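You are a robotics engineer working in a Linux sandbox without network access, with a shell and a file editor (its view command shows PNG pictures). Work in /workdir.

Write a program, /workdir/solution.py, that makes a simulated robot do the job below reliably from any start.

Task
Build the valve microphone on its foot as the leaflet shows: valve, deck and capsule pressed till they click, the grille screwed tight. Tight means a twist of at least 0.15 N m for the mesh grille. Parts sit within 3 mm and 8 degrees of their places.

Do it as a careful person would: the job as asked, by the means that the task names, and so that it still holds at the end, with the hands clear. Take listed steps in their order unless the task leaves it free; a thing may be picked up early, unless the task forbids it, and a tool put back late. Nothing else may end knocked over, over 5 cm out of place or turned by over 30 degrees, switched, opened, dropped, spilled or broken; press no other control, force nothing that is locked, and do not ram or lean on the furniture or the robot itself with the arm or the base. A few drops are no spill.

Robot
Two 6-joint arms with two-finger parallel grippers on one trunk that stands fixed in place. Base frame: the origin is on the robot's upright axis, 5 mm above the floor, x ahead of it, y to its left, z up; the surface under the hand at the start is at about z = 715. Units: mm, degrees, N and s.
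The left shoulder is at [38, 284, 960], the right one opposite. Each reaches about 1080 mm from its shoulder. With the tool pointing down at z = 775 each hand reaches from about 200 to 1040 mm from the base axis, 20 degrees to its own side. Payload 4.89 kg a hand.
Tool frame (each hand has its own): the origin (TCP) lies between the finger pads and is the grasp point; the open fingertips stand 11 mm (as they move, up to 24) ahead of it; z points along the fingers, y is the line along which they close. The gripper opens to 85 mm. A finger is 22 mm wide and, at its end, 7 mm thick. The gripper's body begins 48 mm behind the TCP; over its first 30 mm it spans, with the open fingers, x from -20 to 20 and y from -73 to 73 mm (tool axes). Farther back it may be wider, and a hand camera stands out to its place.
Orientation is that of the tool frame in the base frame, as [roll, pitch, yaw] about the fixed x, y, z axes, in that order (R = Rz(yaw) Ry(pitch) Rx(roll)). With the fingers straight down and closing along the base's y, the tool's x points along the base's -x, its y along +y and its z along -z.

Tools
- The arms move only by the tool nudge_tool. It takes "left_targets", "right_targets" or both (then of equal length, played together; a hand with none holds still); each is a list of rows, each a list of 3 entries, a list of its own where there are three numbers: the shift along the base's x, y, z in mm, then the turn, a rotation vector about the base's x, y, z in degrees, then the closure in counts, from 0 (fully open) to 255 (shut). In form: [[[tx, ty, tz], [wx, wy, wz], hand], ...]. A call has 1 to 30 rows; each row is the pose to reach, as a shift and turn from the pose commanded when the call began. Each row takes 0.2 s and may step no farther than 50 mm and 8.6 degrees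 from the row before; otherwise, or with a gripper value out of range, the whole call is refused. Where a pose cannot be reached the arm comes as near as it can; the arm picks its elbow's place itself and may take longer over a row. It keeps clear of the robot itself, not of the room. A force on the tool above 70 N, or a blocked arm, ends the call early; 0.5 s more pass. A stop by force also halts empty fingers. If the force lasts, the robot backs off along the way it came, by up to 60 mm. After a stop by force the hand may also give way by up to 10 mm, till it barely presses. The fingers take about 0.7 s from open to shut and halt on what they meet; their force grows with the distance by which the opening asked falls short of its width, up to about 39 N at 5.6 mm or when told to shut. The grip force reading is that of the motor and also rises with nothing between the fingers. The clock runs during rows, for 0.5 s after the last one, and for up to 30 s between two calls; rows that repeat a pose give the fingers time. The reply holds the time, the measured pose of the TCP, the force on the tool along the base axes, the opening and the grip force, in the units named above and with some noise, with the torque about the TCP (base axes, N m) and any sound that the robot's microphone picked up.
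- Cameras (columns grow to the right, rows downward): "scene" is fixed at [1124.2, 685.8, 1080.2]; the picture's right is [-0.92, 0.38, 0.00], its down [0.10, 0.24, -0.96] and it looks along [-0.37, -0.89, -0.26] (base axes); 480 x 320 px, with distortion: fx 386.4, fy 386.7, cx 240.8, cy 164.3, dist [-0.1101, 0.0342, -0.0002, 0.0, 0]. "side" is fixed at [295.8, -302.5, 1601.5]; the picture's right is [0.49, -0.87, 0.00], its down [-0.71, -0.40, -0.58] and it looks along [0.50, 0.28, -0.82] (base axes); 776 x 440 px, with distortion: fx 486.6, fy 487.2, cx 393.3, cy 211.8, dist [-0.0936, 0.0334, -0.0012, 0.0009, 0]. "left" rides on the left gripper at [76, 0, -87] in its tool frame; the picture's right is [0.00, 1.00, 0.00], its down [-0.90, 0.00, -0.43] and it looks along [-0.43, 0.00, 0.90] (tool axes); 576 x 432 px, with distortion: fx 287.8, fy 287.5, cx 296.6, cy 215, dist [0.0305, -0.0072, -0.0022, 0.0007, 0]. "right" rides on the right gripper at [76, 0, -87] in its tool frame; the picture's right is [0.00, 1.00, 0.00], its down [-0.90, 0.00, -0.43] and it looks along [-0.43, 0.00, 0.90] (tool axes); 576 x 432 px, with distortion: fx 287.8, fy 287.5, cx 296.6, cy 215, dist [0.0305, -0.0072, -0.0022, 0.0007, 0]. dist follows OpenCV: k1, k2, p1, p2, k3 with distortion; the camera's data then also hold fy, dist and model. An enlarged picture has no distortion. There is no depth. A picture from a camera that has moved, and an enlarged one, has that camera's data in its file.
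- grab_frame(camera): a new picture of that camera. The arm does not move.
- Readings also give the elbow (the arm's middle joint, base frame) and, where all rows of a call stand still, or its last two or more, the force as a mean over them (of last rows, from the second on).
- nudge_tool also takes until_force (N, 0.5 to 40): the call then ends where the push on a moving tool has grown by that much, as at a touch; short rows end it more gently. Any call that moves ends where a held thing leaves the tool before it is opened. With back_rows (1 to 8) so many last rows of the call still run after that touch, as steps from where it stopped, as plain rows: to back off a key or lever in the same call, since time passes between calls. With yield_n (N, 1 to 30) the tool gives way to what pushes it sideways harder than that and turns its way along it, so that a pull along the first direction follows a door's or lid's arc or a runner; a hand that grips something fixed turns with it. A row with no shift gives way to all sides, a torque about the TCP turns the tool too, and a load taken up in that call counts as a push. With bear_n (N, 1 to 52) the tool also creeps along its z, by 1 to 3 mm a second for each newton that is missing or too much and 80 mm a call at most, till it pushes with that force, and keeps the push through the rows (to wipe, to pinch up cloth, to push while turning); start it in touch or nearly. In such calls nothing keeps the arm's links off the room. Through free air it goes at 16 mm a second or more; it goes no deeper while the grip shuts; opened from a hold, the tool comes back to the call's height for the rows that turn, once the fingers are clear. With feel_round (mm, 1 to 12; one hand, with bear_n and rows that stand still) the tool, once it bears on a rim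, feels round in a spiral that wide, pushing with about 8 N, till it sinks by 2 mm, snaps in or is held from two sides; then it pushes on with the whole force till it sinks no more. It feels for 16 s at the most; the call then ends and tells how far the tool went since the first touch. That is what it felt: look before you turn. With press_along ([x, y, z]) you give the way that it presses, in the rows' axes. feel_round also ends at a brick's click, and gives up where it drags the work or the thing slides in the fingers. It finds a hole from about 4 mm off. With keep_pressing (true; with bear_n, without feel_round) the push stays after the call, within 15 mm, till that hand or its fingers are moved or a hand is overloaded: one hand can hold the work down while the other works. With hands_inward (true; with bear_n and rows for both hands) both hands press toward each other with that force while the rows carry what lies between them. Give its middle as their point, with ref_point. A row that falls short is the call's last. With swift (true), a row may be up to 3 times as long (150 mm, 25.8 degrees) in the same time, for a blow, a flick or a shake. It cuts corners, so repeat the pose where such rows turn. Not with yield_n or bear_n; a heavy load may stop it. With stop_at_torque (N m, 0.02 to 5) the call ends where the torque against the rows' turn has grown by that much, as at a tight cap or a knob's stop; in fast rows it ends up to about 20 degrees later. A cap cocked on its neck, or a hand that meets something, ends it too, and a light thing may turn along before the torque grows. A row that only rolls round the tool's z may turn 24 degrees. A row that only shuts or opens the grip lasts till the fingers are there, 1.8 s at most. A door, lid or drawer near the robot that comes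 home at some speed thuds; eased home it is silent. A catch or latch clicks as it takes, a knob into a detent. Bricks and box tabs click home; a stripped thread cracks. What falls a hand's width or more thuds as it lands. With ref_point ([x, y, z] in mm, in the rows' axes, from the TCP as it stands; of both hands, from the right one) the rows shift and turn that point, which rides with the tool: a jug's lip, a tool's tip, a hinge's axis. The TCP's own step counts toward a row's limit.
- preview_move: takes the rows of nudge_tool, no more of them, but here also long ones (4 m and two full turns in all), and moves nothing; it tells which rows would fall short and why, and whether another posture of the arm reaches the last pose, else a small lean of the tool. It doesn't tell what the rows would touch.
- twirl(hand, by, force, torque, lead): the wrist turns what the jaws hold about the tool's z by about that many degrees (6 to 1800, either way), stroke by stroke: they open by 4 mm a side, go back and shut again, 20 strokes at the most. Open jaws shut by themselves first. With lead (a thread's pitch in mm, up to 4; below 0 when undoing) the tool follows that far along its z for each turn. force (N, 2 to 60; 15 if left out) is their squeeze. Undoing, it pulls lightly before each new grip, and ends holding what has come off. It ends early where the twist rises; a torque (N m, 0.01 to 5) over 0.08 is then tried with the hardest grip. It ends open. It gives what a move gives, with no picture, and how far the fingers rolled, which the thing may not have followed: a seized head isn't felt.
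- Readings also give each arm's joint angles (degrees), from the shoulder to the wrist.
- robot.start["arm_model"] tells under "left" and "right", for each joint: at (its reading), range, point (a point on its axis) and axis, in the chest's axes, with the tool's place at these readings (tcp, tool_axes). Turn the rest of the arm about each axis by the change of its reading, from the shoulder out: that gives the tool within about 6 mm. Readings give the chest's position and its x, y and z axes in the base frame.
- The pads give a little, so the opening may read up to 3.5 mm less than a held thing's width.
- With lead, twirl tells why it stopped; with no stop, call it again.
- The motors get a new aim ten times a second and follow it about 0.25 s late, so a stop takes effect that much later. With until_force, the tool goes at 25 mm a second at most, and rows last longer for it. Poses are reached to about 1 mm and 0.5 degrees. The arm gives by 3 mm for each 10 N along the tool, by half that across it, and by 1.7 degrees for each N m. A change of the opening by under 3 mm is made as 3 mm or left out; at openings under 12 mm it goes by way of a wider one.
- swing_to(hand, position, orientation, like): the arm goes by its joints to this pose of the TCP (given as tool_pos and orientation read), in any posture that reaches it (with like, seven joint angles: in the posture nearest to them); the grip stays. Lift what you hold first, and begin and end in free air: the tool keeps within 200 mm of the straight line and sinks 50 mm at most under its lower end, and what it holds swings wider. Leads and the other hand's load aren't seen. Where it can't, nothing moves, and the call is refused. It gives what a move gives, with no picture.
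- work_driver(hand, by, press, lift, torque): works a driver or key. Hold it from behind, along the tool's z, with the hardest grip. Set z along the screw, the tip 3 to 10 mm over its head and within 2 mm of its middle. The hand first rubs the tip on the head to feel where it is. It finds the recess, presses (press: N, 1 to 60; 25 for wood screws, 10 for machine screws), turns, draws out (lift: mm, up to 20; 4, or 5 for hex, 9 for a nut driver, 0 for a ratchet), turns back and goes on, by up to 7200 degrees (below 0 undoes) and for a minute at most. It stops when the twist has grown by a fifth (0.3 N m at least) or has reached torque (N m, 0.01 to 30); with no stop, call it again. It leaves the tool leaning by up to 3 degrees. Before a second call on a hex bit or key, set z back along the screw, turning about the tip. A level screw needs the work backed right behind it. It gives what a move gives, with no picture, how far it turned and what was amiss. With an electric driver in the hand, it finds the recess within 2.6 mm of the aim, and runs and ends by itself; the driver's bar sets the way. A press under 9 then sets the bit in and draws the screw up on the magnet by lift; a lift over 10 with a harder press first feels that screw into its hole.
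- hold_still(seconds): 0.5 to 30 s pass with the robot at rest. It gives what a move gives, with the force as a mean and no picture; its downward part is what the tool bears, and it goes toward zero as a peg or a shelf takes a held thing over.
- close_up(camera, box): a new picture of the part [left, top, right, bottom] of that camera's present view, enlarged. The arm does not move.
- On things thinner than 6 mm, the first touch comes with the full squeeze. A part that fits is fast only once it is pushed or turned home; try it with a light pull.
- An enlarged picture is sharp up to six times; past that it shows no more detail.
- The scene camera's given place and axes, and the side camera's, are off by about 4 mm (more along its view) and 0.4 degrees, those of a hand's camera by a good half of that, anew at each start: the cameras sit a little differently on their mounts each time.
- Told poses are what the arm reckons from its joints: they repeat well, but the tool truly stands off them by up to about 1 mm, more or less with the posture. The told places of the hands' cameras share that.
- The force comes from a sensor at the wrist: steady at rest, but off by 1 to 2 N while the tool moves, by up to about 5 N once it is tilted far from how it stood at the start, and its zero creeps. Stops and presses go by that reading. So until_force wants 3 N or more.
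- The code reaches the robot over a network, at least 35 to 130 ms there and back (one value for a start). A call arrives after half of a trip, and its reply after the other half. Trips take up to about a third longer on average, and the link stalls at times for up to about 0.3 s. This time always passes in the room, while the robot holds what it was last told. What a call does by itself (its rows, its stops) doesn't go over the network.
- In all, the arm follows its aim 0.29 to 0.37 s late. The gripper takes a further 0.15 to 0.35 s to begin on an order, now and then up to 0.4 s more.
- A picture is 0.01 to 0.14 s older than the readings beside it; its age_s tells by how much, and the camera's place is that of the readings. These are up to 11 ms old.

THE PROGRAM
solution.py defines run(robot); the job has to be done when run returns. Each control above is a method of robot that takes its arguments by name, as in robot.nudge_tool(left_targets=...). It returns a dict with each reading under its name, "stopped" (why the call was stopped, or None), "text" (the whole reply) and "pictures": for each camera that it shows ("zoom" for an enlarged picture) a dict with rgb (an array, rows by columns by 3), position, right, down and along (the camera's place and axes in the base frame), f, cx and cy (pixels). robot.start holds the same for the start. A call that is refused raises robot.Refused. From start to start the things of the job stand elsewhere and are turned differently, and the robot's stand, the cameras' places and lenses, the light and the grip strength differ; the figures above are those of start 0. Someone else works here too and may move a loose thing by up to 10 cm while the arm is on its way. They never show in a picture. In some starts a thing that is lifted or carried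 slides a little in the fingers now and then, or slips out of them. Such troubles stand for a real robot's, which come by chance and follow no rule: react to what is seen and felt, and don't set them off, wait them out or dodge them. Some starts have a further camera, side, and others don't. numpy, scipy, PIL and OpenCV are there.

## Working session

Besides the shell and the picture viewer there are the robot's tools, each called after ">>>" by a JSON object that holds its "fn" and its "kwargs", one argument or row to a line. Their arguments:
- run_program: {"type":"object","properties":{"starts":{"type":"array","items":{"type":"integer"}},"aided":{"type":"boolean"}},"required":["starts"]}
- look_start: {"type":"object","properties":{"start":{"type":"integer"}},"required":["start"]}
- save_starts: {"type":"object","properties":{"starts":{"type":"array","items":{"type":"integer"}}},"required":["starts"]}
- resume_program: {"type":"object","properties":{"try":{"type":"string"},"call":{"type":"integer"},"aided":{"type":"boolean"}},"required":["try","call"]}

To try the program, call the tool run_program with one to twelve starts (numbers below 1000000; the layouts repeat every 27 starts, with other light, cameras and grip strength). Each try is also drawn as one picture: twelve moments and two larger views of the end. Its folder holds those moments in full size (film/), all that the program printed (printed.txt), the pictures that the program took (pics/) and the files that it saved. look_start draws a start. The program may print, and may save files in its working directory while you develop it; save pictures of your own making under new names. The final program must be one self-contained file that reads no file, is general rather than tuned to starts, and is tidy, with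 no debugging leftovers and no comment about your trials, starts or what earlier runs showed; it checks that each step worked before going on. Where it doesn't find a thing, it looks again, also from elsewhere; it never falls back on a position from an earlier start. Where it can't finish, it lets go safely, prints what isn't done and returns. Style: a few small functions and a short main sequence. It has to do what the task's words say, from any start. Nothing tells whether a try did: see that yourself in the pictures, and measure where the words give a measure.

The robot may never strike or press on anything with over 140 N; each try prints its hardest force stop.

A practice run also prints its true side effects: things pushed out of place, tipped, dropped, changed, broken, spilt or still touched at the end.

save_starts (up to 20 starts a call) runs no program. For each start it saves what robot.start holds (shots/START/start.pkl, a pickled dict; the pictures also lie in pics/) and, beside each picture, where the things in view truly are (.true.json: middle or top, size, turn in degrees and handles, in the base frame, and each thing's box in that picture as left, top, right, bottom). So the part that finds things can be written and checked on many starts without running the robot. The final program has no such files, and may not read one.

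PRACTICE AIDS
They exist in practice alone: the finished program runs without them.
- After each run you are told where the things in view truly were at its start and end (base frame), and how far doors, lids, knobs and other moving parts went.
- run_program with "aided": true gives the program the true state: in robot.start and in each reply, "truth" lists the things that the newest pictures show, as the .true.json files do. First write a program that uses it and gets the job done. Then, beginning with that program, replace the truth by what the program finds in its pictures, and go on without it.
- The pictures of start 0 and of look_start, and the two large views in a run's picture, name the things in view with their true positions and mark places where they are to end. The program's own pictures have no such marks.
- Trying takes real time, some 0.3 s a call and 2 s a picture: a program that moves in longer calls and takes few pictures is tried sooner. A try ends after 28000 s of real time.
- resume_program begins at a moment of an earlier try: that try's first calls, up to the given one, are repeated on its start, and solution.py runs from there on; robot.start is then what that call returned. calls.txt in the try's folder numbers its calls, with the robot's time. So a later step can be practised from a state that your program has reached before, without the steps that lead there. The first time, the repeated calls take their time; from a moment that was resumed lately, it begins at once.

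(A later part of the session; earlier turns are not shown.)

```bash
cd /workdir && cat src/p3_fit.py src/p4_stereo.py src/p5_plan.py
```

```text
# ---------------------------------------------------------------- fitting shapes to pictures

class View:
    """An undistorted picture of a hand's camera."""

    def __init__(self, rgb, matrix, tool, eye):
        self.rgb, self.matrix, self.tool, self.eye = rgb, matrix, tool, eye
        self.f, self.centre, self.size = matrix[0, 0], matrix[:2, 2], np.array(rgb.shape[1::-1])

    @property
    def pose(self):
        return self.tool @ self.eye

    def tone(self):
        return cv2.GaussianBlur(np.sqrt(self.rgb.astype('f4') + 8), (0, 0), 1.0)

    def pixels(self, seen):
        return self.centre + self.f * seen[..., :2] / seen[..., 2:]

    def shows(self, pixels, margin=3):
        return ((pixels > margin) & (pixels < self.size - 1 - margin)).all(-1)

    def trace(self, relative, edges):
        """Pixels and normals of the edges of a model with this pose relative to the camera."""
        pixels = self.pixels(apply(relative, edges[:, 0]))
        along = unit(self.pixels(apply(relative, edges[:, 0] + 0.1 * edges[:, 1])) - pixels)
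        return pixels, along[:, ::-1] * (1, -1)

    def grain(self, blur):
        """How strong the edges are and which way they run, as a vector of twice their angle."""
        dx, dy = cv2.Sobel(self.tone, -1, 1, 0) / 8, cv2.Sobel(self.tone, -1, 0, 1) / 8
        xx, yy, xy = dot(dx, dx), dot(dy, dy), dot(dx, dy)
        return cv2.GaussianBlur(np.dstack([xx - yy, 2 * xy]) / (xx + yy + 0.15 ** 2)[..., None], (0, 0), blur)

    def sketch(self):
        """The grain, blurred so that an edge counts from a millimetre or two away."""
        return self.grain(max(1.3, self.f / 400))

    def match(self, pose, edges, moves):
        """How well edges with this pose lie on those of the picture, after each of the moves."""
        relative = inv(self.pose) @ pose
        nu, nv = self.trace(relative, edges)[1].T
        seen = apply(relative, edges[:, 0]).astype('f4') + (moves @ self.pose[:3, :3]).astype('f4')[:, None]
        pixels = np.float32(self.f) / np.maximum(seen[..., 2:], 1) * seen[..., :2] + self.centre.astype('f4')
        grain = cv2.remap(self.sketch, pixels, None, cv2.INTER_NEAREST)
        return grain.reshape(len(moves), -1) @ np.c_[nu * nu - nv * nv, 2 * nu * nv].astype('f4').ravel()

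    def best_shift(self, pixels, normals, reach):
        """The shift of at most reach pixels that lays a traced outline best on the picture's edges."""
        reach, shown = int(reach), self.shows(pixels)
        (u, v), (nu, nv) = np.round(pixels[shown]).astype(int).T, normals[shown].T
        stencil = np.zeros((*self.rgb.shape[:2], 2), 'f4')
        np.add.at(stencil, (v, u), np.c_[nu * nu - nv * nv, 2 * nu * nv])
        grain = cv2.copyMakeBorder(self.grain(2), reach, reach, reach, reach, cv2.BORDER_CONSTANT)
        return np.array(cv2.minMaxLoc(cv2.matchTemplate(grain, stencil, cv2.TM_CCORR))[3]) - reach

    def snap(self, pixels, normals, reach):
        """For each point, the distance along its normal to the likeliest edge, and that edge's strength."""
        t = np.arange(-int(2.5 * reach) - 3, int(2.5 * reach) + 4.0)
        lines = pixels[:, None] + normals[:, None] * t[:, None]
        tone = sum(cv2.remap(self.tone, (lines + k * normals[:, None, ::-1] * (1, -1)).astype('f4'), None,
                             cv2.INTER_LINEAR, borderMode=cv2.BORDER_REPLICATE) for k in (-1.5, 0, 1.5))
        slope = norm(tone[:, 2:] - tone[:, :-2], axis=2) / 6
        before, peak, after, t = slope[:, :-2], slope[:, 1:-1], slope[:, 2:], t[2:-2]
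        strength = (peak >= before) * (peak > after) * peak ** 2 / (peak ** 2 + 0.25 ** 2)
        best = np.arange(len(pixels)), (strength * np.exp(-0.5 * (t / reach) ** 2)).argmax(1)
        exact = 0.5 * (before - after)[best] / np.minimum((before - 2 * peak + after)[best], -1e-6)
        return t[best[1]] + np.clip(exact, -1, 1), strength[best] * self.shows(pixels)


def solve(errors, x, weights, spread, tolerance):
    """A few robust Gauss-Newton steps that make errors(x) small; spread is what x may plausibly be."""
    for _ in range(3):
        error = errors(x)
        slopes = np.array([(errors(x + d) - error) / 1e-3 for d in np.eye(len(x)) * 1e-3])
        weighted = slopes * weights / (1 + (error / tolerance) ** 2)
        x = x - np.linalg.solve(weighted @ slopes.T + np.diag(spread ** -2.0), weighted @ error + x / spread ** 2)
    return x


def align(sights, place, spread, slack=0, reaches=(0.8, 0.5, 0.3, 0.2)):
    """Find the parameters x that lay the models' edges on those of the pictures.

    sights lists (view, edges) and place(x) each model's pose relative to that camera. The models may
    be up to slack mm off at first. Gives x, and for each sight the share of its edges that are found.
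    """
    spread = np.array(spread, float)
    x = np.zeros(len(spread))
    for reach in ([slack] if slack else []) + list(reaches):
        marks, weights, found = [], [], []
        for (view, edges), relative in zip(sights, place(x)):
            pixels, normals = view.trace(relative, edges)
            per_mm = view.f / np.median(apply(relative, edges[:, 0])[:, 2])
            if reach is slack:
                offset, strength = normals @ view.best_shift(pixels, normals, slack * per_mm), view.shows(pixels)
            else:
                offset, strength = view.snap(pixels, normals, max(reach * per_mm, 1.3))
            marks.append((pixels + normals * offset[:, None], normals))
            weights.append(strength * min(1, 100 / len(edges)) * (0.1 if reach is slack else 3))
            found.append((strength * (abs(offset) < max(0.25 * per_mm, 1.2))).sum() / max(view.shows(pixels).sum(), 1))

        def errors(x):
            return np.concatenate([dot(view.pixels(apply(relative, edges[:, 0])) - mark, normals) for
                                   (view, edges), relative, (mark, normals) in zip(sights, place(x), marks)])
        x = solve(errors, x, np.concatenate(weights), spread, 50 if reach is slack else 0.6 + 2 * reach)
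    return x, np.array(found)


def grown(percent):
    return np.diag([1 + percent / 100] * 3 + [1])


def behind(eye, points, centres, radii):
    """Which points the balls hide from eye."""
    along = unit(points - eye) @ (centres - eye).T
    nearest = np.clip(along, 0, norm(points - eye, axis=1)[:, None])
    return (dot(centres - eye, centres - eye) - 2 * nearest * along + nearest ** 2 < radii ** 2).any(1)


def visible_edges(part, view, hiders=(), width=None, most=999):
    """The part's edges that neither the hiders nor the view's own fingers, at this opening, hide."""
    eye = view.pose[:3, 3]
    edges = part.edges(apply(inv(part.pose), eye[None])[0], most)
    points = apply(part.pose, edges[:, 0])
    shown = view.shows(view.pixels(apply(inv(view.pose), points)), -20)
    for other in hiders:
        if other.name != part.name and behind(eye, part.middle[None], other.middle[None], other.reach + part.reach):
            shown &= ~other.hides(apply(inv(other.pose), points), apply(inv(other.pose), eye[None])[0])
    if width is not None:
        balls = hand_balls(round(width))[:-9]
        shown &= ~behind(eye, points, apply(view.tool, balls[:, :3]), balls[:, 3])
    return edges[shown]


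def locate(part, views, spread, axes=np.eye(3), hiders=(), width=None, **search):
    """Correct the part's pose from the views; spread tells how far it may shift along and turn about the axes.

    Gives the share of its edges that the pictures bear out.
    """
    pivot, start = frame(part.middle, axes), part.pose
    sights = [(view, visible_edges(part, view, hiders, width)) for view in views]
    sights = [sight for sight in sights if len(sight[1]) > 10]
    if not sights:
        return 0
    cameras, rest = np.array([inv(view.pose) @ pivot for view, _ in sights]), inv(pivot) @ start
    x, found = align(sights, lambda x: cameras @ (step(x) @ grown(part.swell + x[6]) @ rest), spread, **search)
    part.pose, part.swell = pivot @ step(x) @ rest, part.swell + x[6]
    return found.mean()


def calibrate_by_pads(arm):
    """Find how the hand's camera truly sits, from the open fingers' pads."""
    arm.open_to(85)
    arm.pad_sights = [(arm.look(apply(arm.pose, np.array([[0, 46 * side, -8]]))[0], 27), pad_edges(side))
                      for side in (1, -1)]
    x, found = align(arm.pad_sights, lambda x: [inv(arm.told_eye @ step(x))] * 2, [2, 2, 2, 0.25, 0.25, 0.25], 7)
    arm.eye = arm.told_eye @ step(x)
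    return found.mean()


def calibrate_on_foot(arm, foot, views):
    """Fit the camera's mount, the foot's pose and the parts' size to views from several sides."""
    sights = [(view, visible_edges(foot, view, width=85)) for view in views] + arm.pad_sights
    tools = np.array([inv(view.tool) @ foot.pose for view in views])

    def place(x):
        eye = inv(arm.eye @ step(x[:6]))
        return [*(eye @ tools @ step(x[6:12]) @ grown(x[12])), eye, eye]
    x, found = align(sights, place, [1, 1, 1, 0.3, 0.3, 0.3, 3, 3, 3, 0.1, 0.1, 3, 2], reaches=(1.5, 1, 0.6, 0.4, 0.3, 0.3))
    arm.eye = arm.eye @ step(x[:6])
    for view in views:
        view.eye = arm.eye
    return Part('foot', foot.size * (1 + x[12] / 100), foot.pose @ step(x[6:12])), found.mean()


# ---------------------------------------------------------------- depth from three pictures

def texture(view):
    """The picture's fine detail, evened out in contrast."""
    grey = view.tone.mean(2)
    detail = grey - cv2.GaussianBlur(grey, (0, 0), 3)
    return detail / np.sqrt(cv2.GaussianBlur(detail ** 2, (0, 0), 3) + 0.03 ** 2)


def stereo(views):
    """The depth at every second pixel of the first view, where the two others bear it out; else 0."""
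    first, nearness = views[0], np.arange(0, 1 / 170, 5e-5)
    own, *others = (texture(view) for view in views)

    def mean(picture):
        return cv2.blur(picture, (11, 11))[::2, ::2]

    def likeness(view, other, near):
        relative = inv(view.pose) @ first.pose
        warp = view.matrix @ (relative[:3, :3] + near * np.outer(relative[:3, 3], UP)) @ inv(first.matrix)
        moved = cv2.warpPerspective(other, warp, first.size.tolist(), flags=cv2.INTER_LINEAR | cv2.WARP_INVERSE_MAP)
        return mean(moved * own) / np.sqrt(mean(moved ** 2) + 0.02)
    scores = np.array([np.minimum(*(likeness(view, other, near) for view, other in zip(views[1:], others)))
                       for near in nearness]) / np.sqrt(mean(own ** 2) + 0.02)
    best = np.clip(scores.argmax(0), 1, len(nearness) - 2)
    before, peak, after = (np.take_along_axis(scores, best[None] + k, 0)[0] for k in (-1, 0, 1))
    rival = np.where(abs(np.arange(len(nearness))[:, None, None] - best) > 4, scores, 0).max(0)
    sure = (peak > 0.6) & (peak > rival + 0.15) & (best > 8) & (peak >= before) & (peak >= after)
    sure = cv2.filterSpeckles((best * sure).astype(np.int16), 0, 30, 1)[0] > 0
    exact = best + np.clip(0.5 * (before - after) / np.minimum(before - 2 * peak + after, -1e-6), -0.5, 0.5)
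    return sure / (nearness[1] * exact)


class Scan:
    """The points in the room that three nearby views show, without those on the arms."""

    def __init__(self, views, arms):
        self.view, self.depth = views[0], stereo(views)
        v, u = np.nonzero(self.depth)
        rays = np.c_[2 * u, 2 * v, np.ones(len(u))] @ inv(self.view.matrix).T
        points, eye = apply(self.view.pose, rays * self.depth[v, u, None]), self.view.pose[:3, 3]
        centres, radii = (np.concatenate(both) for both in zip(*(robot_balls(a.side, a.joints, 85) for a in arms)))
        large = (norm(centres - eye, axis=1) > 200) & (radii > 10)
        free = ~behind(eye, apply(self.view.pose, rays * 2000), centres[large], radii[large] + 25)
        self.depth[v, u] *= free
        self.points = points[free & ((points > (220, -1000, 600)) & (points < (1350, 1000, 1500))).all(1)]

    def votes(self, points):
        """1 for points that this scan saw too, -1 for those that it looked through."""
        seen = apply(inv(self.view.pose), points)
        pixels = self.view.pixels(seen)
        shown = self.view.shows(pixels) & (seen[:, 2] > 0)
        u, v = (pixels * shown[:, None] / 2).astype(int).T
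        depth, tolerance = self.depth[v, u] * shown, 10 + 0.03 * seen[:, 2]
        return (depth > 0) * (1 * (abs(depth - seen[:, 2]) < tolerance) - (depth > seen[:, 2] + 2 * tolerance))


def cloud(scans):
    """The points that, like their neighbours, no other scan contradicts."""
    points = np.vstack([scan.points for scan in scans])
    votes = sum(scan.votes(points) for scan in scans)
    return points[(votes > 0) & (votes[cKDTree(points).query(points, 30)[1]].mean(1) > 0.7)]


def table_height(points):
    near = points[(points[:, 0] < 950) & (abs(points[:, 2] - 720) < 50), 2]
    counts, levels = np.histogram(near, np.arange(670, 771))
    counts = ndimage.gaussian_filter1d(counts * 1.0, 1.5)
    peaks = (counts == ndimage.maximum_filter1d(counts, 7)) & (counts > 0.4 * counts.max())
    return levels[peaks.argmax()] + 0.5


class Clutter:
    """All that stands on the bench, as solid cells. A tall thing whose top was not seen is taken to go on upward."""
    CELL, CORNER, SHAPE = 10, np.array([200, -1000, 680]), (116, 201, 83)

    def __init__(self, points, table, scans):
        counts = np.zeros(self.SHAPE, 'f4')
        np.add.at(counts, self.cells(points[points[:, 2] > table + 28]), 1)
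        solid = (counts > 0) & (ndimage.uniform_filter(counts, 3) * 27 > 11.5)
        groups = ndimage.label(ndimage.maximum_filter(solid, (5, 5, 9)))[0]
        levels = self.CORNER[2] + self.CELL * np.arange(self.SHAPE[2])
        solid &= np.isin(groups, groups[..., levels < table + 100])
        tops = (levels * solid).max(-1)
        high = np.argwhere(tops > table + 110)
        feet = np.c_[self.CORNER[:2] + self.CELL * high, tops[tuple(high.T)]]
        above = (feet[:, None] + UP * np.arange(20, 200, 10)[:, None]).reshape(-1, 3)
        seen_through = sum(scan.votes(above) < 0 for scan in scans).reshape(-1, 18).sum(1) > 2
        open_ended = tuple(high[~seen_through].T)
        solid[open_ended] |= levels > tops[open_ended][:, None]
        tops[open_ended] = levels[-1]
        self.towers = self.CORNER[:2] + self.CELL * np.argwhere(tops > table + 300)
        bridged = ndimage.minimum_filter1d(ndimage.maximum_filter1d(solid | (levels < table), 31), 23)
        self.solid = bridged & (levels <= tops[..., None])
        self.field = ndimage.distance_transform_edt(~self.solid, self.CELL).astype('f4')

    def cells(self, points):
        cells = np.clip(((points - self.CORNER) / self.CELL + 0.5).astype(int), 0, np.array(self.SHAPE) - 1)
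        return tuple(np.moveaxis(cells, -1, 0))

    def distance(self, points):
        return self.field[self.cells(points)] + np.maximum(self.CORNER[0] - points[..., 0], 0)


# ---------------------------------------------------------------- keeping clear

LINK_RADII = (56, 61, 44, 46, 46, 46)
BOARD_THICKNESS = 12


def robot_balls(side, joints, width, load=None):
    """Centres and radii of the balls that make up an arm, with the points of a load in its tool frame."""
    poses, links = chain(side, joints)
    hand = hand_balls(round(width))
    if load is not None:
        hand = np.vstack([hand, np.c_[load, np.zeros(len(load))]])
    centres, radii = [apply(poses, hand[:, :3])], [hand[:, 3]]
    for ends, radius, count in zip(links, LINK_RADII, (12, 4, 15, 6, 5, 5)):
        centres.append(np.linspace(*ends, count, axis=-2))
        radii.append(np.full(count, radius))
    return np.concatenate(centres, -2), np.concatenate(radii)


class World:
    """What is known of the bench: its height, the board, the parts and whatever else stands there."""

    def __init__(self, arms):
        self.arms, self.parts, self.scans, self.mishaps = arms, {}, [], []
        self.table, self.board, self.clutter, self.margin = 850, None, None, 0
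        self.builder = self.size = self.ground = None

    @property
    def foot(self):
        return self.parts['foot']

    @property
    def to_do(self):
        return list(SEATS)[len(self.foot.built) if self.parts else 0:]

    def partner(self, arm):
        return self.arms[arm is self.arms[0]]

    def others(self, part):
        """The other parts, beginning with the foot."""
        return [other for other in self.parts.values() if other.name != part.name]

    def beyond_board(self, points):
        pose, half = self.board
        return norm(np.maximum(abs(apply(inv(pose), points)[..., :2]) - half, 0), axis=-1)

    def level(self, points):
        """The height of the table or the board under the points."""
        return self.table + BOARD_THICKNESS * (self.beyond_board(points) == 0)

    def floor(self, points):
        """Distance from the table top and the board."""
        height = points[..., 2] - self.table
        if self.board is None:
            return height
        beyond, above = self.beyond_board(points), height - BOARD_THICKNESS
        return np.minimum(height, np.where(above > 0, np.hypot(beyond, above), np.where(beyond > 0, beyond, above)))

    def clearance(self, arm, joints, width=None, ignore=()):
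        """The least distance from the arm and its load, at these joint angles, to anything else.

        With a width it is the room for close work with that opening: the load is left out, and
        distances count the more, the better the thing's place is known.
        """
        reachable, close = ~np.isnan(joints).any(-1), width is not None
        load = apply(arm.held, arm.part.rim) if arm.part and not close else None
        centres, radii = robot_balls(arm.side, joints[reachable], width if close else arm.width, load)
        exact, rough = (np.where(radii < 4, 5, 2), 0.4) if close else (np.ones(len(radii)), 1)
        gaps = (self.floor(centres) - radii) * exact
        if self.clutter:
            gaps = np.minimum(gaps, (self.clutter.distance(centres) - radii - self.margin) * rough - close)
        for part in self.parts.values():
            if part.name not in ignore and part is not arm.part:
                near = np.nonzero(norm(centres - part.middle, axis=-1) < part.reach + radii + 30)
                gap = (part.distance(centres[near]) - radii[near[1]]) * (exact[near[1]] if part.name == 'foot' else 1)
                gaps[near] = np.minimum(gaps[near], gap)
        for other in self.arms:
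            if other is not arm and other.name not in ignore:
                large = radii > 20
                theirs, sizes = robot_balls(other.side, other.joints, 85)
                gap = norm(centres[:, large, None] - theirs[sizes > 10], axis=-1) - sizes[sizes > 10] - 40
                gaps[:, large] = np.minimum(gaps[:, large], gap.min(-1) - radii[large])
        result = np.full(reachable.shape, -99.0)
        result[reachable] = gaps.min(-1)
        return result


def joint_line(start, goal):
    return np.linspace(start, goal, int(abs(goal - start) @ (1, 1, 0.7, 0.4, 0.4, 0.2) / 2) + 2)


def route(world, arm, goal):
    """Joint angles along a clear way to the goal pose: straight, or over things, or by a detour."""
    start, end = arm.joints, joints_for(arm.side, goal, leeway=4)
    if np.isnan(end).any():
        raise NoWay('a pose is out of reach')
    margins = world.clearance(arm, np.array([start, end])) - 1
    random = np.random.default_rng(0)
    for k in range(300):
        rises = random.uniform(0, 200, 2) if k > 5 else (40 * k,) * 2
        detours = [shift(*random.normal(size=3) * (k > 5) * 12 * (k % 10) + UP * rise) @ pose
                   for pose, rise in zip((arm.pose, goal), rises)]
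        corners = [start, *(q for q in joints_for(arm.side, np.array(detours)) if k and not np.isnan(q).any()), end]
        way = np.vstack([joint_line(a, b) for a, b in zip(corners, corners[1:])])
        gained = 1.3 * np.arange(len(way))
        wanted = np.minimum(20 - k / 22, np.minimum(margins[0] + gained, margins[1] + gained[::-1]))
        if all((world.clearance(arm, way[::n]) > wanted[::n]).all() for n in (7, 1)):
            return way
    raise NoWay('no clear way for the %s arm' % arm.name)


def travel(world, arm, goal):
    """Take the tool to the goal through free air; if it meets something, go back and allow more room."""
    way = route(world, arm, goal)
    fine = chain(arm.side, np.vstack([np.linspace(a, b, 4)[1:] for a, b in zip(way, way[1:])]))[0]
    rows = [arm.pose]
    for pose, following in zip(fine, fine[1:]):
        move, rotation = difference(rows[-1], following)
        if norm(move) > 42 or norm(rotation) > 8:
            rows.append(pose)
    reply = arm.follow(rows[1:] + [goal, goal])
    if re.search('blocked|force', reply['stopped'] or ''):
        reached = np.argmin([norm(np.concatenate(difference(row, arm.pose))) for row in rows])
        arm.follow(rows[max(reached - 1, 0)::-1])
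        world.margin += 10
    unhindered(reply)


def visit(world, arm, poses):
    """Go to each of the poses to which there is a way."""
    for pose in poses:
        with contextlib.suppress(NoWay):
            travel(world, arm, pose)
            yield pose


def viewpoints(world, arm, point, distances, count, pitches=(-12, 0, 12), leans=(0, 12, 24, 36), room=35):
    """Tool poses from which the hand's camera sees the point, from sides that differ as much as they can."""
    sideways = unit(np.cross(point - arm_base(arm.side), UP))
    fan = [turn(z=angle)[:3, :3] @ sideways * lean for lean in leans for angle in (0, 50, -50)[:3 if lean > 20 else 1]]
    axes = (np.array([turn(*lean) for lean in fan])[:, None, None]
            @ np.array([turn(z=yaw) for yaw in range(-135, 136, 15)])[:, None]
            @ np.array([turn(y=-pitch) @ DOWN for pitch in pitches])).reshape(-1, 4, 4)
    sight = arm.eye[:3, :3] @ unit(np.array([0, -0.2, 1]))
    poses = np.vstack([shift(*point) @ axes @ shift(*-arm.eye[:3, 3] - d * sight) for d in distances])
    ways = poses[:, :3, :3] @ sight
    usable = (ways[:, 2] < -0.8) | (min(pitches) > 45)
    usable[usable] = world.clearance(arm, joints_for(arm.side, poses[usable])) > room
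    poses, ways, chosen = poses[usable], ways[usable], []
    marks = np.c_[ways, 0.25 * poses[:, :3, 0]]
    gaps = 1 - norm(ways - ways.sum(0) / max(len(ways), 1), axis=1)
    for _ in range(min(count, len(poses))):
        distance = norm(marks - marks[gaps.argmax()], axis=1)
        chosen.append(poses[gaps.argmax()])
        gaps = distance if len(chosen) == 1 else np.minimum(gaps, distance)
    return chosen
```

```bash
cd /workdir && cat src/p6_find.py src/p7_survey.py src/p8_grasp.py; cat ed.py lg.sh stub.py mk.py
```

```text
# ---------------------------------------------------------------- finding things

UPRIGHT = [turn()]
LEANING = [turn(z=angle) @ turn(y=tilt) for tilt in (15, 30, 162) for angle in range(0, 360, 45)]
TOPPLED = [turn(y=180)] + [turn(z=angle) @ turn(y=90) for angle in range(0, 360, 24)]

# Hue, how far it may be off, and the least and the most saturation.
COLOURS = {'can': (18, 18, 0.4, 1), 'card': (120, 45, 0.2, 1), 'capsule': (220, 25, 0.4, 1), 'deck': (42, 17, 0.25, 1),
           'ring': (0, 16, 0.45, 1), 'foam': (22, 18, 0.55, 1), 'tube': (35, 25, 0.1, 0.6), 'grille': (25, 35, 0, 0.7),
           'valve': (0, 180, 0, 0.4), 'holder': (0, 180, 0, 0.4)}


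def grid(half, spacing):
    """Level shifts in a square."""
    steps = np.arange(-half, half + 1e-6, spacing)
    return np.stack(np.meshgrid(steps, steps, [0]), -1).reshape(-1, 3)


def placed(part, pose):
    part = copy.copy(part)
    part.pose = pose
    return part


def slide(part, views, moves=np.zeros((1, 3)), hiders=()):
    """The part after the move with which it matches the views best.

    Its score tells how well its edges match on average, its evidence how many of them match.
    """
    total, count = np.zeros(len(moves)), 0
    for view in views:
        if view.shows(view.pixels(apply(inv(view.pose), part.middle[None])))[0]:
            edges = visible_edges(part, view, hiders, most=170 if len(moves) > 20 else 999)
            if len(edges) > 10:
                total, count = total + view.match(part.pose, edges, moves), count + len(edges)
    part = placed(part, shift(*moves[total.argmax()]) @ part.pose)
    part.score, part.evidence = total.max() / (count + 80), total.max() - 0.25 * count
    return part


def best(parts, count):
    return sorted(parts, key=lambda part: -part.score)[:count]


def spun(part, views, hiders=()):
    """A part with two rods or holes, turned about its axis to match the views."""
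    return best([slide(placed(part, part.pose @ turn(z=angle)), views, grid(1.5, 1.5), hiders)
                 for angle in range(0, 180, 6)], 1)[0]


def likely_feet(views, places):
    """Fits of the foot, of any size, near these places, the likeliest first."""
    moves, feet = np.vstack([grid(40, 3.2) + UP * z for z in (-5, 3)]), []
    for foot in best([slide(placed(foot, frame(place)), views, moves)
                      for foot in [Part('foot', size) for size in (0.94, 1, 1.06)] for place in places], 8):
        foot = spun(foot, views)
        locate(foot, views, [5, 5, 8, 0.1, 0.1, 8, 4], width=85, reaches=(4, 3, 2, 1.4, 1, 0.7))
        pose = foot.pose @ shift(z=-foot.swell * foot.height / 200)
        feet.append(slide(Part('foot', foot.size * (1 + foot.swell / 100), pose), views))
    return best(feet, 8)


def find_board(foot, views):
    """The pose of the middle of the board under the foot, and half its length and width."""
    distances = np.arange(70, 330)
    rim = np.array([((x, y, 0), (0, 1, 0)) for x in (-6, 0) for y in range(-80, 81, 5)], float)
    lines = np.array([sum(view.match(pose @ shift(150), rim, np.outer(distances - 150, pose[:3, 0])) for view in views)
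                      for pose in (foot.pose @ turn(z=angle) for angle in range(360))]).reshape(4, 90, -1)
    angle = lines.max(2).sum(0).argmax()
    ahead, back = distances[lines[:, angle].argmax(1)].reshape(2, 2)
    half = (ahead + back) / 2
    return foot.pose @ turn(z=angle) @ shift(*(ahead - back) / 2) @ turn(z=90 * half.argmax()), np.sort(half)[::-1]


def hue_share(part, views):
    """How much of the part's surface shows the colour that it should have."""
    hue, tolerance, least, most = COLOURS[part.name]
    samples = []
    for view in views:
        pixels = view.pixels(apply(inv(view.pose) @ part.pose, part.rim * (0.9, 0.9, 0.96) + UP * 0.02 * part.height))
        u, v = pixels[view.shows(pixels)].astype(int).T
        samples += list(view.rgb[v, u])
    h, s, _ = cv2.cvtColor(np.float32([samples + [(0, 0, 0)]]) / 255, cv2.COLOR_RGB2HSV)[0].T
    return np.mean((abs((h - hue + 180) % 360 - 180) <= tolerance) & (s >= least) & (s <= most))


def guesses(world, part, views, places, postures, moves):
    """For each place and posture, the best match of the part as it would rest nearby."""
    foot, others = world.foot, world.others(part)
    for place in places:
        spots = place + moves
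        spots[:, 2] = world.level(spots) + 14 * (norm((spots - foot.middle)[:, :2], axis=1) < foot.radius)
        for other in others:
            spots = spots[norm((spots - other.middle)[:, :2], axis=1) > (25 if other is foot else other.radius + 5)]
        for posture in postures if len(spots) else ():
            pose = frame(axes=world.board[0][:3, :3]) @ posture @ shift(z=-part.height / 2)
            pose = shift(*place[:2], world.table - apply(pose, part.rim)[:, 2].min()) @ pose
            yield slide(placed(part, pose), views, spots - (*place[:2], world.table), others if len(places) < 5 else ())


def likeliest(world, part, views, places, postures):
    """Seek the part in these postures round the places, then in all postures where it seems to be."""
    rough = best(guesses(world, part, views, places, postures, grid(49, 2.8)), 3)
    near = [guess.middle for guess in rough if guess.score > 0.8 * rough[0].score] or places[:1]
    postures = UPRIGHT + LEANING + TOPPLED + [turn(z=12) @ posture for posture in TOPPLED[1:]]
    fits = best(guesses(world, part, views, near, postures, grid(16, 2)), 8)
    if part.name == world.to_do[0]:
        fits.append(slide(placed(part, seats(world, part)[0]), views, np.outer(np.arange(0, 100, 1.5), UP), [world.foot]))
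    for fit in fits:
        locate(fit, views, [4, 4, 3, 8, 8, 0.01, 0.3], fit.pose[:3, :3], world.others(part), reaches=(2, 1.3, 0.8, 0.5))
    fits = [slide(fit, views, hiders=world.others(part)) for fit in fits]
    for fit in fits:
        fit.score += 0.3 * min(hue_share(fit, views), 0.4)
    return max(fits, key=lambda fit: (fit.score > best(fits, 1)[0].score - 0.04, fit.evidence))


def recognise(world, names, views, places):
    """Seek these parts round the places, and enter those that are found."""
    for postures, enough in ((UPRIGHT, 0.55), (UPRIGHT + LEANING[8:16:2] + TOPPLED, 0.45)):
        def seek(name):
            return likeliest(world, Part(name, world.size), views, places, postures)
        fits = [seek(name) for name in names if name not in world.parts]
        while fits and best(fits, 1)[0].score > enough:
            fit, *fits = best(fits, len(fits))
            if any(norm((fit.middle - other.middle)[:2]) < other.radius for other in world.others(fit)[1:]):
                fits.append(seek(fit.name))
            else:
                world.parts[fit.name] = fit


# ---------------------------------------------------------------- the survey

def scan(world, arm, spread=50):
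    """Measure what the hand's camera sees, by two small moves toward the other arm and upward."""
    start, views = arm.pose, [arm.look()]
    across = start[:3, 1] * np.sign(start[:3, 1] @ (-0.5, -arm.side, 0))
    for move in (across, across / 2 - 0.9 * (start @ arm.eye)[:3, 1]):
        arm.go(shift(*move * spread) @ start)
        views.append(arm.look())
    world.scans.append(Scan(views, world.arms))
    arm.go(start)


def redraw(world):
    """Map what the scans show besides the known parts."""
    for seen, part in itertools.product(world.scans, world.parts.values()):
        seen.points = seen.points[part.distance(seen.points) > 30]
    points = cloud(world.scans)
    if world.board is None:
        world.table = table_height(points)
    world.clutter = Clutter(points, world.table, world.scans)


def map_bench(world):
    """Look round with the wrists alone; then let the arm with more room look at what towers over the bench."""
    for arm in world.arms:
        home = arm.joints
        looks = [(*home[:3], home[1] + home[2] + raised, 90 + inward, -rolled)
                 for raised, inward, rolled in ((0, 0, 0), (22, 10, 20), (45, 42, 35))]
        for _ in visit(world, arm, chain(arm.side, np.array(looks))[0]):
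            scan(world, arm)
        travel(world, arm, chain(arm.side, home)[0])
    redraw(world)
    towers = world.clutter.towers
    if len(towers):
        gaps = np.array([norm(towers - chain(arm.side, arm.joints)[1][2][1][:2], axis=1) for arm in world.arms])
        arm, tower = world.arms[gaps.min(1).argmax()], towers[gaps.min(0).argmin()]
        for _ in visit(world, arm, viewpoints(world, arm, np.r_[tower, 1200], (480, 560, 640), 2, (70, 85), (0,), 90)):
            scan(world, arm, 65)
        redraw(world)


def park(world, arm, point):
    """Draw the arm back to where it has room, and is out of the other arm's way to the point."""
    poses = np.array([frame((x, arm.side * y, z)) @ DOWN for x in (240, 300, 380, 480) for y in range(50, 501, 50)
                      for z in (1100, 1200)])
    way = np.linspace(arm_base(-arm.side), point, 30)[:, None, :2]
    merit = (6 * np.minimum(world.clearance(arm, joints_for(arm.side, poses), ignore=SIDES), 90)
             + np.minimum(norm(poses[:, :2, 3] - way, axis=2).min(0), 600)
             - 0.3 * norm(poses[:, :3, 3] - arm.pose[:3, 3], axis=1))
    if not any(norm(np.concatenate(difference(arm.pose, pose))) < 5 for pose in poses[merit > merit.max() - 40]):
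        next(visit(world, arm, poses[np.argsort(-merit)[:12]]), None)


def views_of(world, arm, point, radius, distances, count, room=35):
    """Enlarged pictures of what lies round a point, from several sides."""
    return [arm.look(point, radius) for _ in visit(world, arm, viewpoints(world, arm, point, distances, count, room=room))]


def find_foot(world):
    """Find the foot, choose the arm that builds on it, and measure the foot and that arm's camera together."""
    views = [seen.view for seen in world.scans if seen.view.pose[2, 2] < -0.5]
    places = grid(480, 80) + (780, 0, world.table + 14)
    for foot in likely_feet(views, places[abs(places[:, 0] - 780) < 250]):
        for arm in world.arms:
            park(world, arm, foot.middle)
        arm = max(world.arms, key=lambda arm: len(viewpoints(world, arm, foot.middle, [290], 999)) + 6 * arm.side)
        views = views_of(world, arm, foot.middle, 100, [290], 4)
        if len(views) > 2 and locate(foot, views, [5, 5, 5, 0.01, 0.01, 3, 0.01], width=85, slack=15, reaches=(2, 1)):
            foot = spun(foot, views)
            eye = arm.eye
            for _ in range(2):
                foot, support = calibrate_on_foot(arm, foot, views)
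            if support > 0.6:
                world.parts['foot'], world.builder, world.size = foot, arm, foot.size
                return
            arm.eye = eye
    raise Trouble('the foot was not found')


def seek_foot(world, arm):
    """Find the foot again after it has been moved."""
    foot = world.foot
    views = views_of(world, arm, foot.middle, 190, [400], 3)
    moves = grid(130, 2.6)
    moves[:, 2] = world.level(foot.middle + moves) - foot.pose[2, 3]
    foot = spun(slide(foot, views, moves), views)
    views = views_of(world, arm, foot.middle, foot.reach + 10, (290, 340), 3)
    locate(foot, views, [5, 5, 2, 0.01, 0.01, 3, 0.01], width=arm.width, slack=8, reaches=(2, 1))
    foot = spun(foot, views)
    if locate(foot, views, [2, 2, 1, 0.01, 0.01, 3, 0.01], width=arm.width) < 0.45:
        raise Trouble('the foot was not found again')
    world.parts['foot'] = foot


def find_parts(world, wanted, near=None):
    """Seek the wanted parts near a point, then over the board, then farther round."""
    foot, builder, views = world.foot, world.builder, []
    middle = world.board[0] if world.board else foot.pose
    rounds = [(builder, [(-140, 0, 0), (150, 0, 0)], 3, 200),
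              (builder, [(-260, -150, 0), (-260, 150, 0), (280, 150, 0), (280, -150, 0)], 2, 400),
              (world.partner(builder), [(-200, 0, 0), (200, 0, 0)], 3, 400)]
    if near is not None:
        rounds.insert(0, (builder, apply(inv(middle), near[None]) * (1, 1, 0), 3, None))
    for arm, spots, count, margin in rounds:
        park(world, world.partner(arm), foot.middle)
        for spot in apply(middle, np.array(spots)):
            views += [arm.look_closely() for _ in visit(world, arm, viewpoints(world, arm, spot, [400], count))]
        if world.board is None:
            world.board, world.table = find_board(foot, views), foot.pose[2, 3] - BOARD_THICKNESS
        if margin:
            names, places = world.to_do + ['holder'], foot.pose[:3, 3] + grid(600, 100)
            places = places[world.beyond_board(places) < margin]
        else:
            names, places = wanted, near + grid(100, 100)
        known = {name: world.parts.pop(name) for name in names if name in world.parts}
        recognise(world, names, views, places)
        missing = [name for name in wanted if name not in world.parts]
        world.parts.update({name: part for name, part in known.items() if name not in world.parts})
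        if not missing:
            break
    redraw(world)
    return not missing


def survey(world):
    for arm in world.arms:
        calibrate_by_pads(arm)
    map_bench(world)
    find_foot(world)
    find_parts(world, SEATS)
    pose, half = world.board
    known = [*apply(pose, grid(1, 2) * (*half, 0)), *(part.middle for part in world.parts.values())]
    world.ground = cv2.convexHull(np.float32(known)[:, :2].copy())


# ---------------------------------------------------------------- choosing grasps

# For each part: the radius that the pads hold, how near they may come to the end that lies away
# from the hand, whether that end is the part's top, and how little such a hold is liked.
HOLDS = {'can': [(10.54, 9.5, False, 0), (10.54, 14.8, False, 1), (10.54, 6, True, 1)],
         'card': [(11.8, 4.2, False, 0), (11.8, 8.5, False, 15), (19.67, 7, True, 1)],
         'valve': [(8.93, 18, False, 0), (8.93, 18, True, 1)],
         'deck': [(19.75, 2.5, False, 0), (19.75, 8, False, 10), (19.75, 13, False, 25), (19.75, 2.5, True, 1)],
         'capsule': [(14.95, 8.6, False, 0), (14.95, 13, False, 15), (14.95, 2, True, 1)],
         'ring': [(24.2, 1.4, False, 0), (24.2, 1.4, True, 0), (24.2, 5, False, 20), (24.2, 5, True, 20)],
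         'tube': [(24, 50, False, 0), (24, 50, True, 0)],
         'grille': [(24.28, 14, False, 0), (24.28, 22, True, 1)],
         'foam': [(29.47, 18, False, 0), (29.47, 24, True, 1)]}

# How the pads may lie on a part: the tool's tilt against the part's axis, where that axis crosses the
# pads (off their middle, and in from their end), and how little such a grip is liked.
TILTS = [(0, 0, 3.5, 0)] + [(sign * tilt, sign * aside, depth, cost) for tilt, aside, depth, cost in (
    (8, 2, 3.5, 1.5), (15, 3.75, 3.5, 3), (22, 5.5, 3.5, 4.5), (30, 7.5, 3.5, 6), (36, 7.5, 3.5, 7.5), (42, 7.5, 3.5, 9),
    (45, 0, 3.5, 13), (52, 7.5, 3.5, 15), (60, 0, 3.5, 20), (75, 0, 4, 25), (90, 0, 7, 30), (90, 0, 3, 35))
    for sign in (1, -1)]
BEARINGS = np.array([turn(z=angle) for angle in np.arange(0, 360, 7.5)])
HALF_TURN = len(BEARINGS) // 2
NEVER, OPENING, STANDOFF = 1000, 11, 50

Grip = collections.namedtuple('Grip', 'pose width cost')


def pads_at(low, width, tilt, aside, depth):
    """The tool's pose in a part's frame, with the pads' lowest point at height low."""
    height = low + 3.5 + (7.5 - abs(aside)) * abs(np.sin(np.radians(tilt)))
    return shift(z=height) @ DOWN @ turn(y=-tilt) @ shift(-aside, 0, depth - fingertip(width))


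def end_for_end(part):
    return shift(z=part.height) @ turn(y=180)


def grips(part):
    """The ways to hold the part, each at bearing zero, the best first."""
    options = [Grip((end_for_end(part) if top else turn()) @ pads_at(low * part.size, 2 * radius * part.size, *tilt),
                    2 * radius * part.size, cost + extra)
               for radius, low, top, extra in HOLDS[part.name] for *tilt, cost in TILTS]
    return sorted(options, key=lambda grip: grip.cost)


def awkwardness(world, arm, poses, width, rise, ignore=(), back=STANDOFF):
    """How tight it is to grip or let go at these tool poses, and to carry straight up from there; NEVER if too tight."""
    backs = [poses @ shift(z=-z) for z in np.linspace(0, back, 4)]
    rises = [shift(z=z) @ poses for z in np.linspace(0, rise, int(rise / 25) + 2)]
    joints = joints_for(arm.side, np.array(backs + rises))
    room = np.where(np.isnan(joints).any((0, 2)), 0, 20.0)
    for k, q in enumerate(joints):
        alive, opened = room > 1.5, k < len(backs) and width > 0
        if alive.any():
            room[alive] = np.minimum(room[alive], world.clearance(arm, q[alive], width + OPENING * opened, ignore))
    spare = np.nan_to_num(np.minimum(joints - JOINT_RANGE[0], JOINT_RANGE[1] - joints).min((0, 2)))
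    lean = 1 + poses[:, 2, 2]
    failed = sum(norm((poses - pose) * (60, 60, 60, 1), axis=(1, 2)) < 40 for pose in world.mishaps)
    return np.where(room > 1.5, 40 / np.maximum(room, 1.5) + 30 / (3 + spare) + 30 * lean ** 2 + 20 * failed, NEVER)


def spins(pose):
    """The pose, turned about the vertical to all bearings."""
    return shift(*pose[:3, 3]) @ BEARINGS @ frame(axes=pose[:3, :3])


def on_foot(world, pose):
    return norm((pose - world.foot.pose)[:2, 3]) < world.foot.radius


def headroom(world, part, pose):
    """How far the part has to rise from this pose to be free."""
    lowest = apply(pose, part.rim)[:, 2].min()
    return max(45, on_foot(world, pose) * (world.foot.pose[2, 3] + world.foot.height + 20 - lowest))


def plan_grasp(world, arm, part, goals):
    """The best grip with which the arm can take the part to one of these poses, however turned; else None."""
    chosen, outlooks = Grip(None, 0, NEVER), [outlook(world, part, spins(goal)) for goal in goals]
    for grip in grips(part):
        if grip.cost + 4 + np.min(outlooks) > chosen.cost:
            break
        taking = grip.cost + awkwardness(world, arm, part.pose @ BEARINGS @ grip.pose, grip.width,
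                                         headroom(world, part, part.pose), [part.name])
        for goal, later in zip(goals, outlooks):
            if taking.min() + later.min() + 2 > chosen.cost or (on_foot(world, goal) and abs(grip.pose[2, 2]) < 0.6):
                continue
            giving = later + awkwardness(world, arm, spins(goal) @ grip.pose, grip.width, headroom(world, part, goal),
                                         [part.name])
            keyed = part.spin_known and on_foot(world, goal)
            costs = taking + (np.minimum(giving, np.roll(giving, HALF_TURN)) if keyed else giving.min())
            if costs.min() < chosen.cost:
                chosen = Grip(BEARINGS[costs.argmin()] @ grip.pose, grip.width, costs.min())
    return chosen if chosen.cost < NEVER else None


def outlook(world, part, poses):
    """How awkward it would be to take the part up again from these poses, by its top, and to set it upright."""
    if abs(poses[0, 2, 2]) > 0.3:
        return np.zeros(len(poses))
    radius, low, *_ = np.multiply(HOLDS[part.name][0], part.size)
    poses = np.array([shift(*pose[:3, 3]) @ turn(z=bearing(pose[:3, 2])) @ turn(y=90) for pose in poses])
    ends = [turn(), end_for_end(part)][:1 + (part.name in REVERSIBLE)]
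    return np.min([awkwardness(world, world.builder, poses @ end @ turn(z=spin) @ pads_at(low, 2 * radius, tilt, 0, 3.5),
                               2 * radius, 45, [part.name, *SIDES])
                   for end in ends for spin in (0, 180) for tilt in (45, -45)], 0).clip(0, 100)


def seats(world, part):
    """The poses in which the part belongs on the foot, but for a turn about its axis."""
    seat = world.foot.pose @ shift(z=SEATS[part.name][0] * part.size)
    return [seat, seat @ end_for_end(part)] if part.name in REVERSIBLE else [seat]


def free_spots(world, arm, part):
    """A few places on the bench where this arm can put the part down and the building arm has room."""
    spots = world.foot.pose[:3, 3] + grid(400, 20)
    spots = spots[[cv2.pointPolygonTest(world.ground, spot[:2].tolist(), False) > 0 for spot in spots]]
    spots[:, 2] = world.level(spots)
    spots = spots[(world.level(spots[:, None] + grid(1, 2) * (part.reach + 6)) == spots[:, 2:]).all(1)]
    room = np.min([norm((spots - other.middle)[:, :2], axis=1) - other.reach for other in world.others(part)], 0)
    merit = np.minimum(room - part.radius, 90)
    above = np.array([shift(*spot + UP * 60) @ BEARINGS[::12] @ DOWN for spot in spots])
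    for worker in {arm, world.builder}:
        joints = joints_for(worker.side, above)
        merit += np.clip(world.clearance(worker, joints, ignore=[*SIDES, *BODIES]).max(1), -20, 30)
        merit -= 0.1 * np.maximum(norm(spots - arm_base(worker.side), axis=1) - 750, 0)
    chosen = []
    for spot in spots[np.argsort(-merit)]:
        if all(norm(spot - other) > 70 for other in chosen):
            chosen.append(spot)
    return chosen[:3]


def rests(part):
    """The tilts at which the part may be put down: upright, or on its side; from there a card falls upright."""
    side = 65 if part.name == 'card' else 90
    return (0,), (side, -side)


def stands(world, arm, part, tilts):
    """Poses at free spots in which the part rests with its axis tilted by so much."""
    poses = [turn(y=tilt) @ shift(z=-part.height / 2) for tilt in tilts]
    return [shift(*spot - UP * apply(pose, part.rim)[:, 2].min()) @ pose
            for spot in free_spots(world, arm, part) for pose in poses]
def sub(f,a,b):
    f='/workdir/src/'+[x for x in __import__('os').listdir('/workdir/src') if x.startswith(f)][0] if len(f)<4 else f
    s=open(f).read();assert s.count(a)==1,(f,s.count(a),a);open(f,'w').write(s.replace(a,b))
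def put(f,name,text):
    "replace a top-level def or class by text"
    import re
    f='/workdir/src/'+[x for x in __import__('os').listdir('/workdir/src') if x.startswith(f)][0]
    s=open(f).read();m=re.search(r'^(def|class) %s\b.*?(?=\n\n\n|\Z)'%name,s,re.S|re.M);assert m,name
    rest=s[m.end():]
    open(f,'w').write((s[:m.start()]+text.strip('\n')+(rest or '\n')) if text else s[:m.start()]+rest[3:] if rest else s[:m.start()-2])
#!/bin/bash
# compact log: lg.sh run from to
awk -v a=${2:-0} -v b=${3:-99999} '$1>=a && $1<=b' runs/$1/log.txt | grep -v -E 'plan_grasp|let_go|fetch' | sed -E "s/ +/ /g; s/stopped in row ([0-9]+) \((left|right) hand\):/r\1/; s/the force on th.*//; s/'//g; s/until_force/uf/; s/\[ /[/g; s/ \]/]/g; s/, /,/g" | cut -c1-${W:-170}
import sys;sys.path.insert(0,'/workdir')
from tr import run
import glob,sys
src=''.join(open(f).read() for f in sorted(glob.glob('/workdir/src/p*.py')))
open('/workdir/mic.py','w').write(src)
if 'final' in sys.argv: open('/workdir/solution.py','w').write(src)
print(src.count('\n'),'lines')
```

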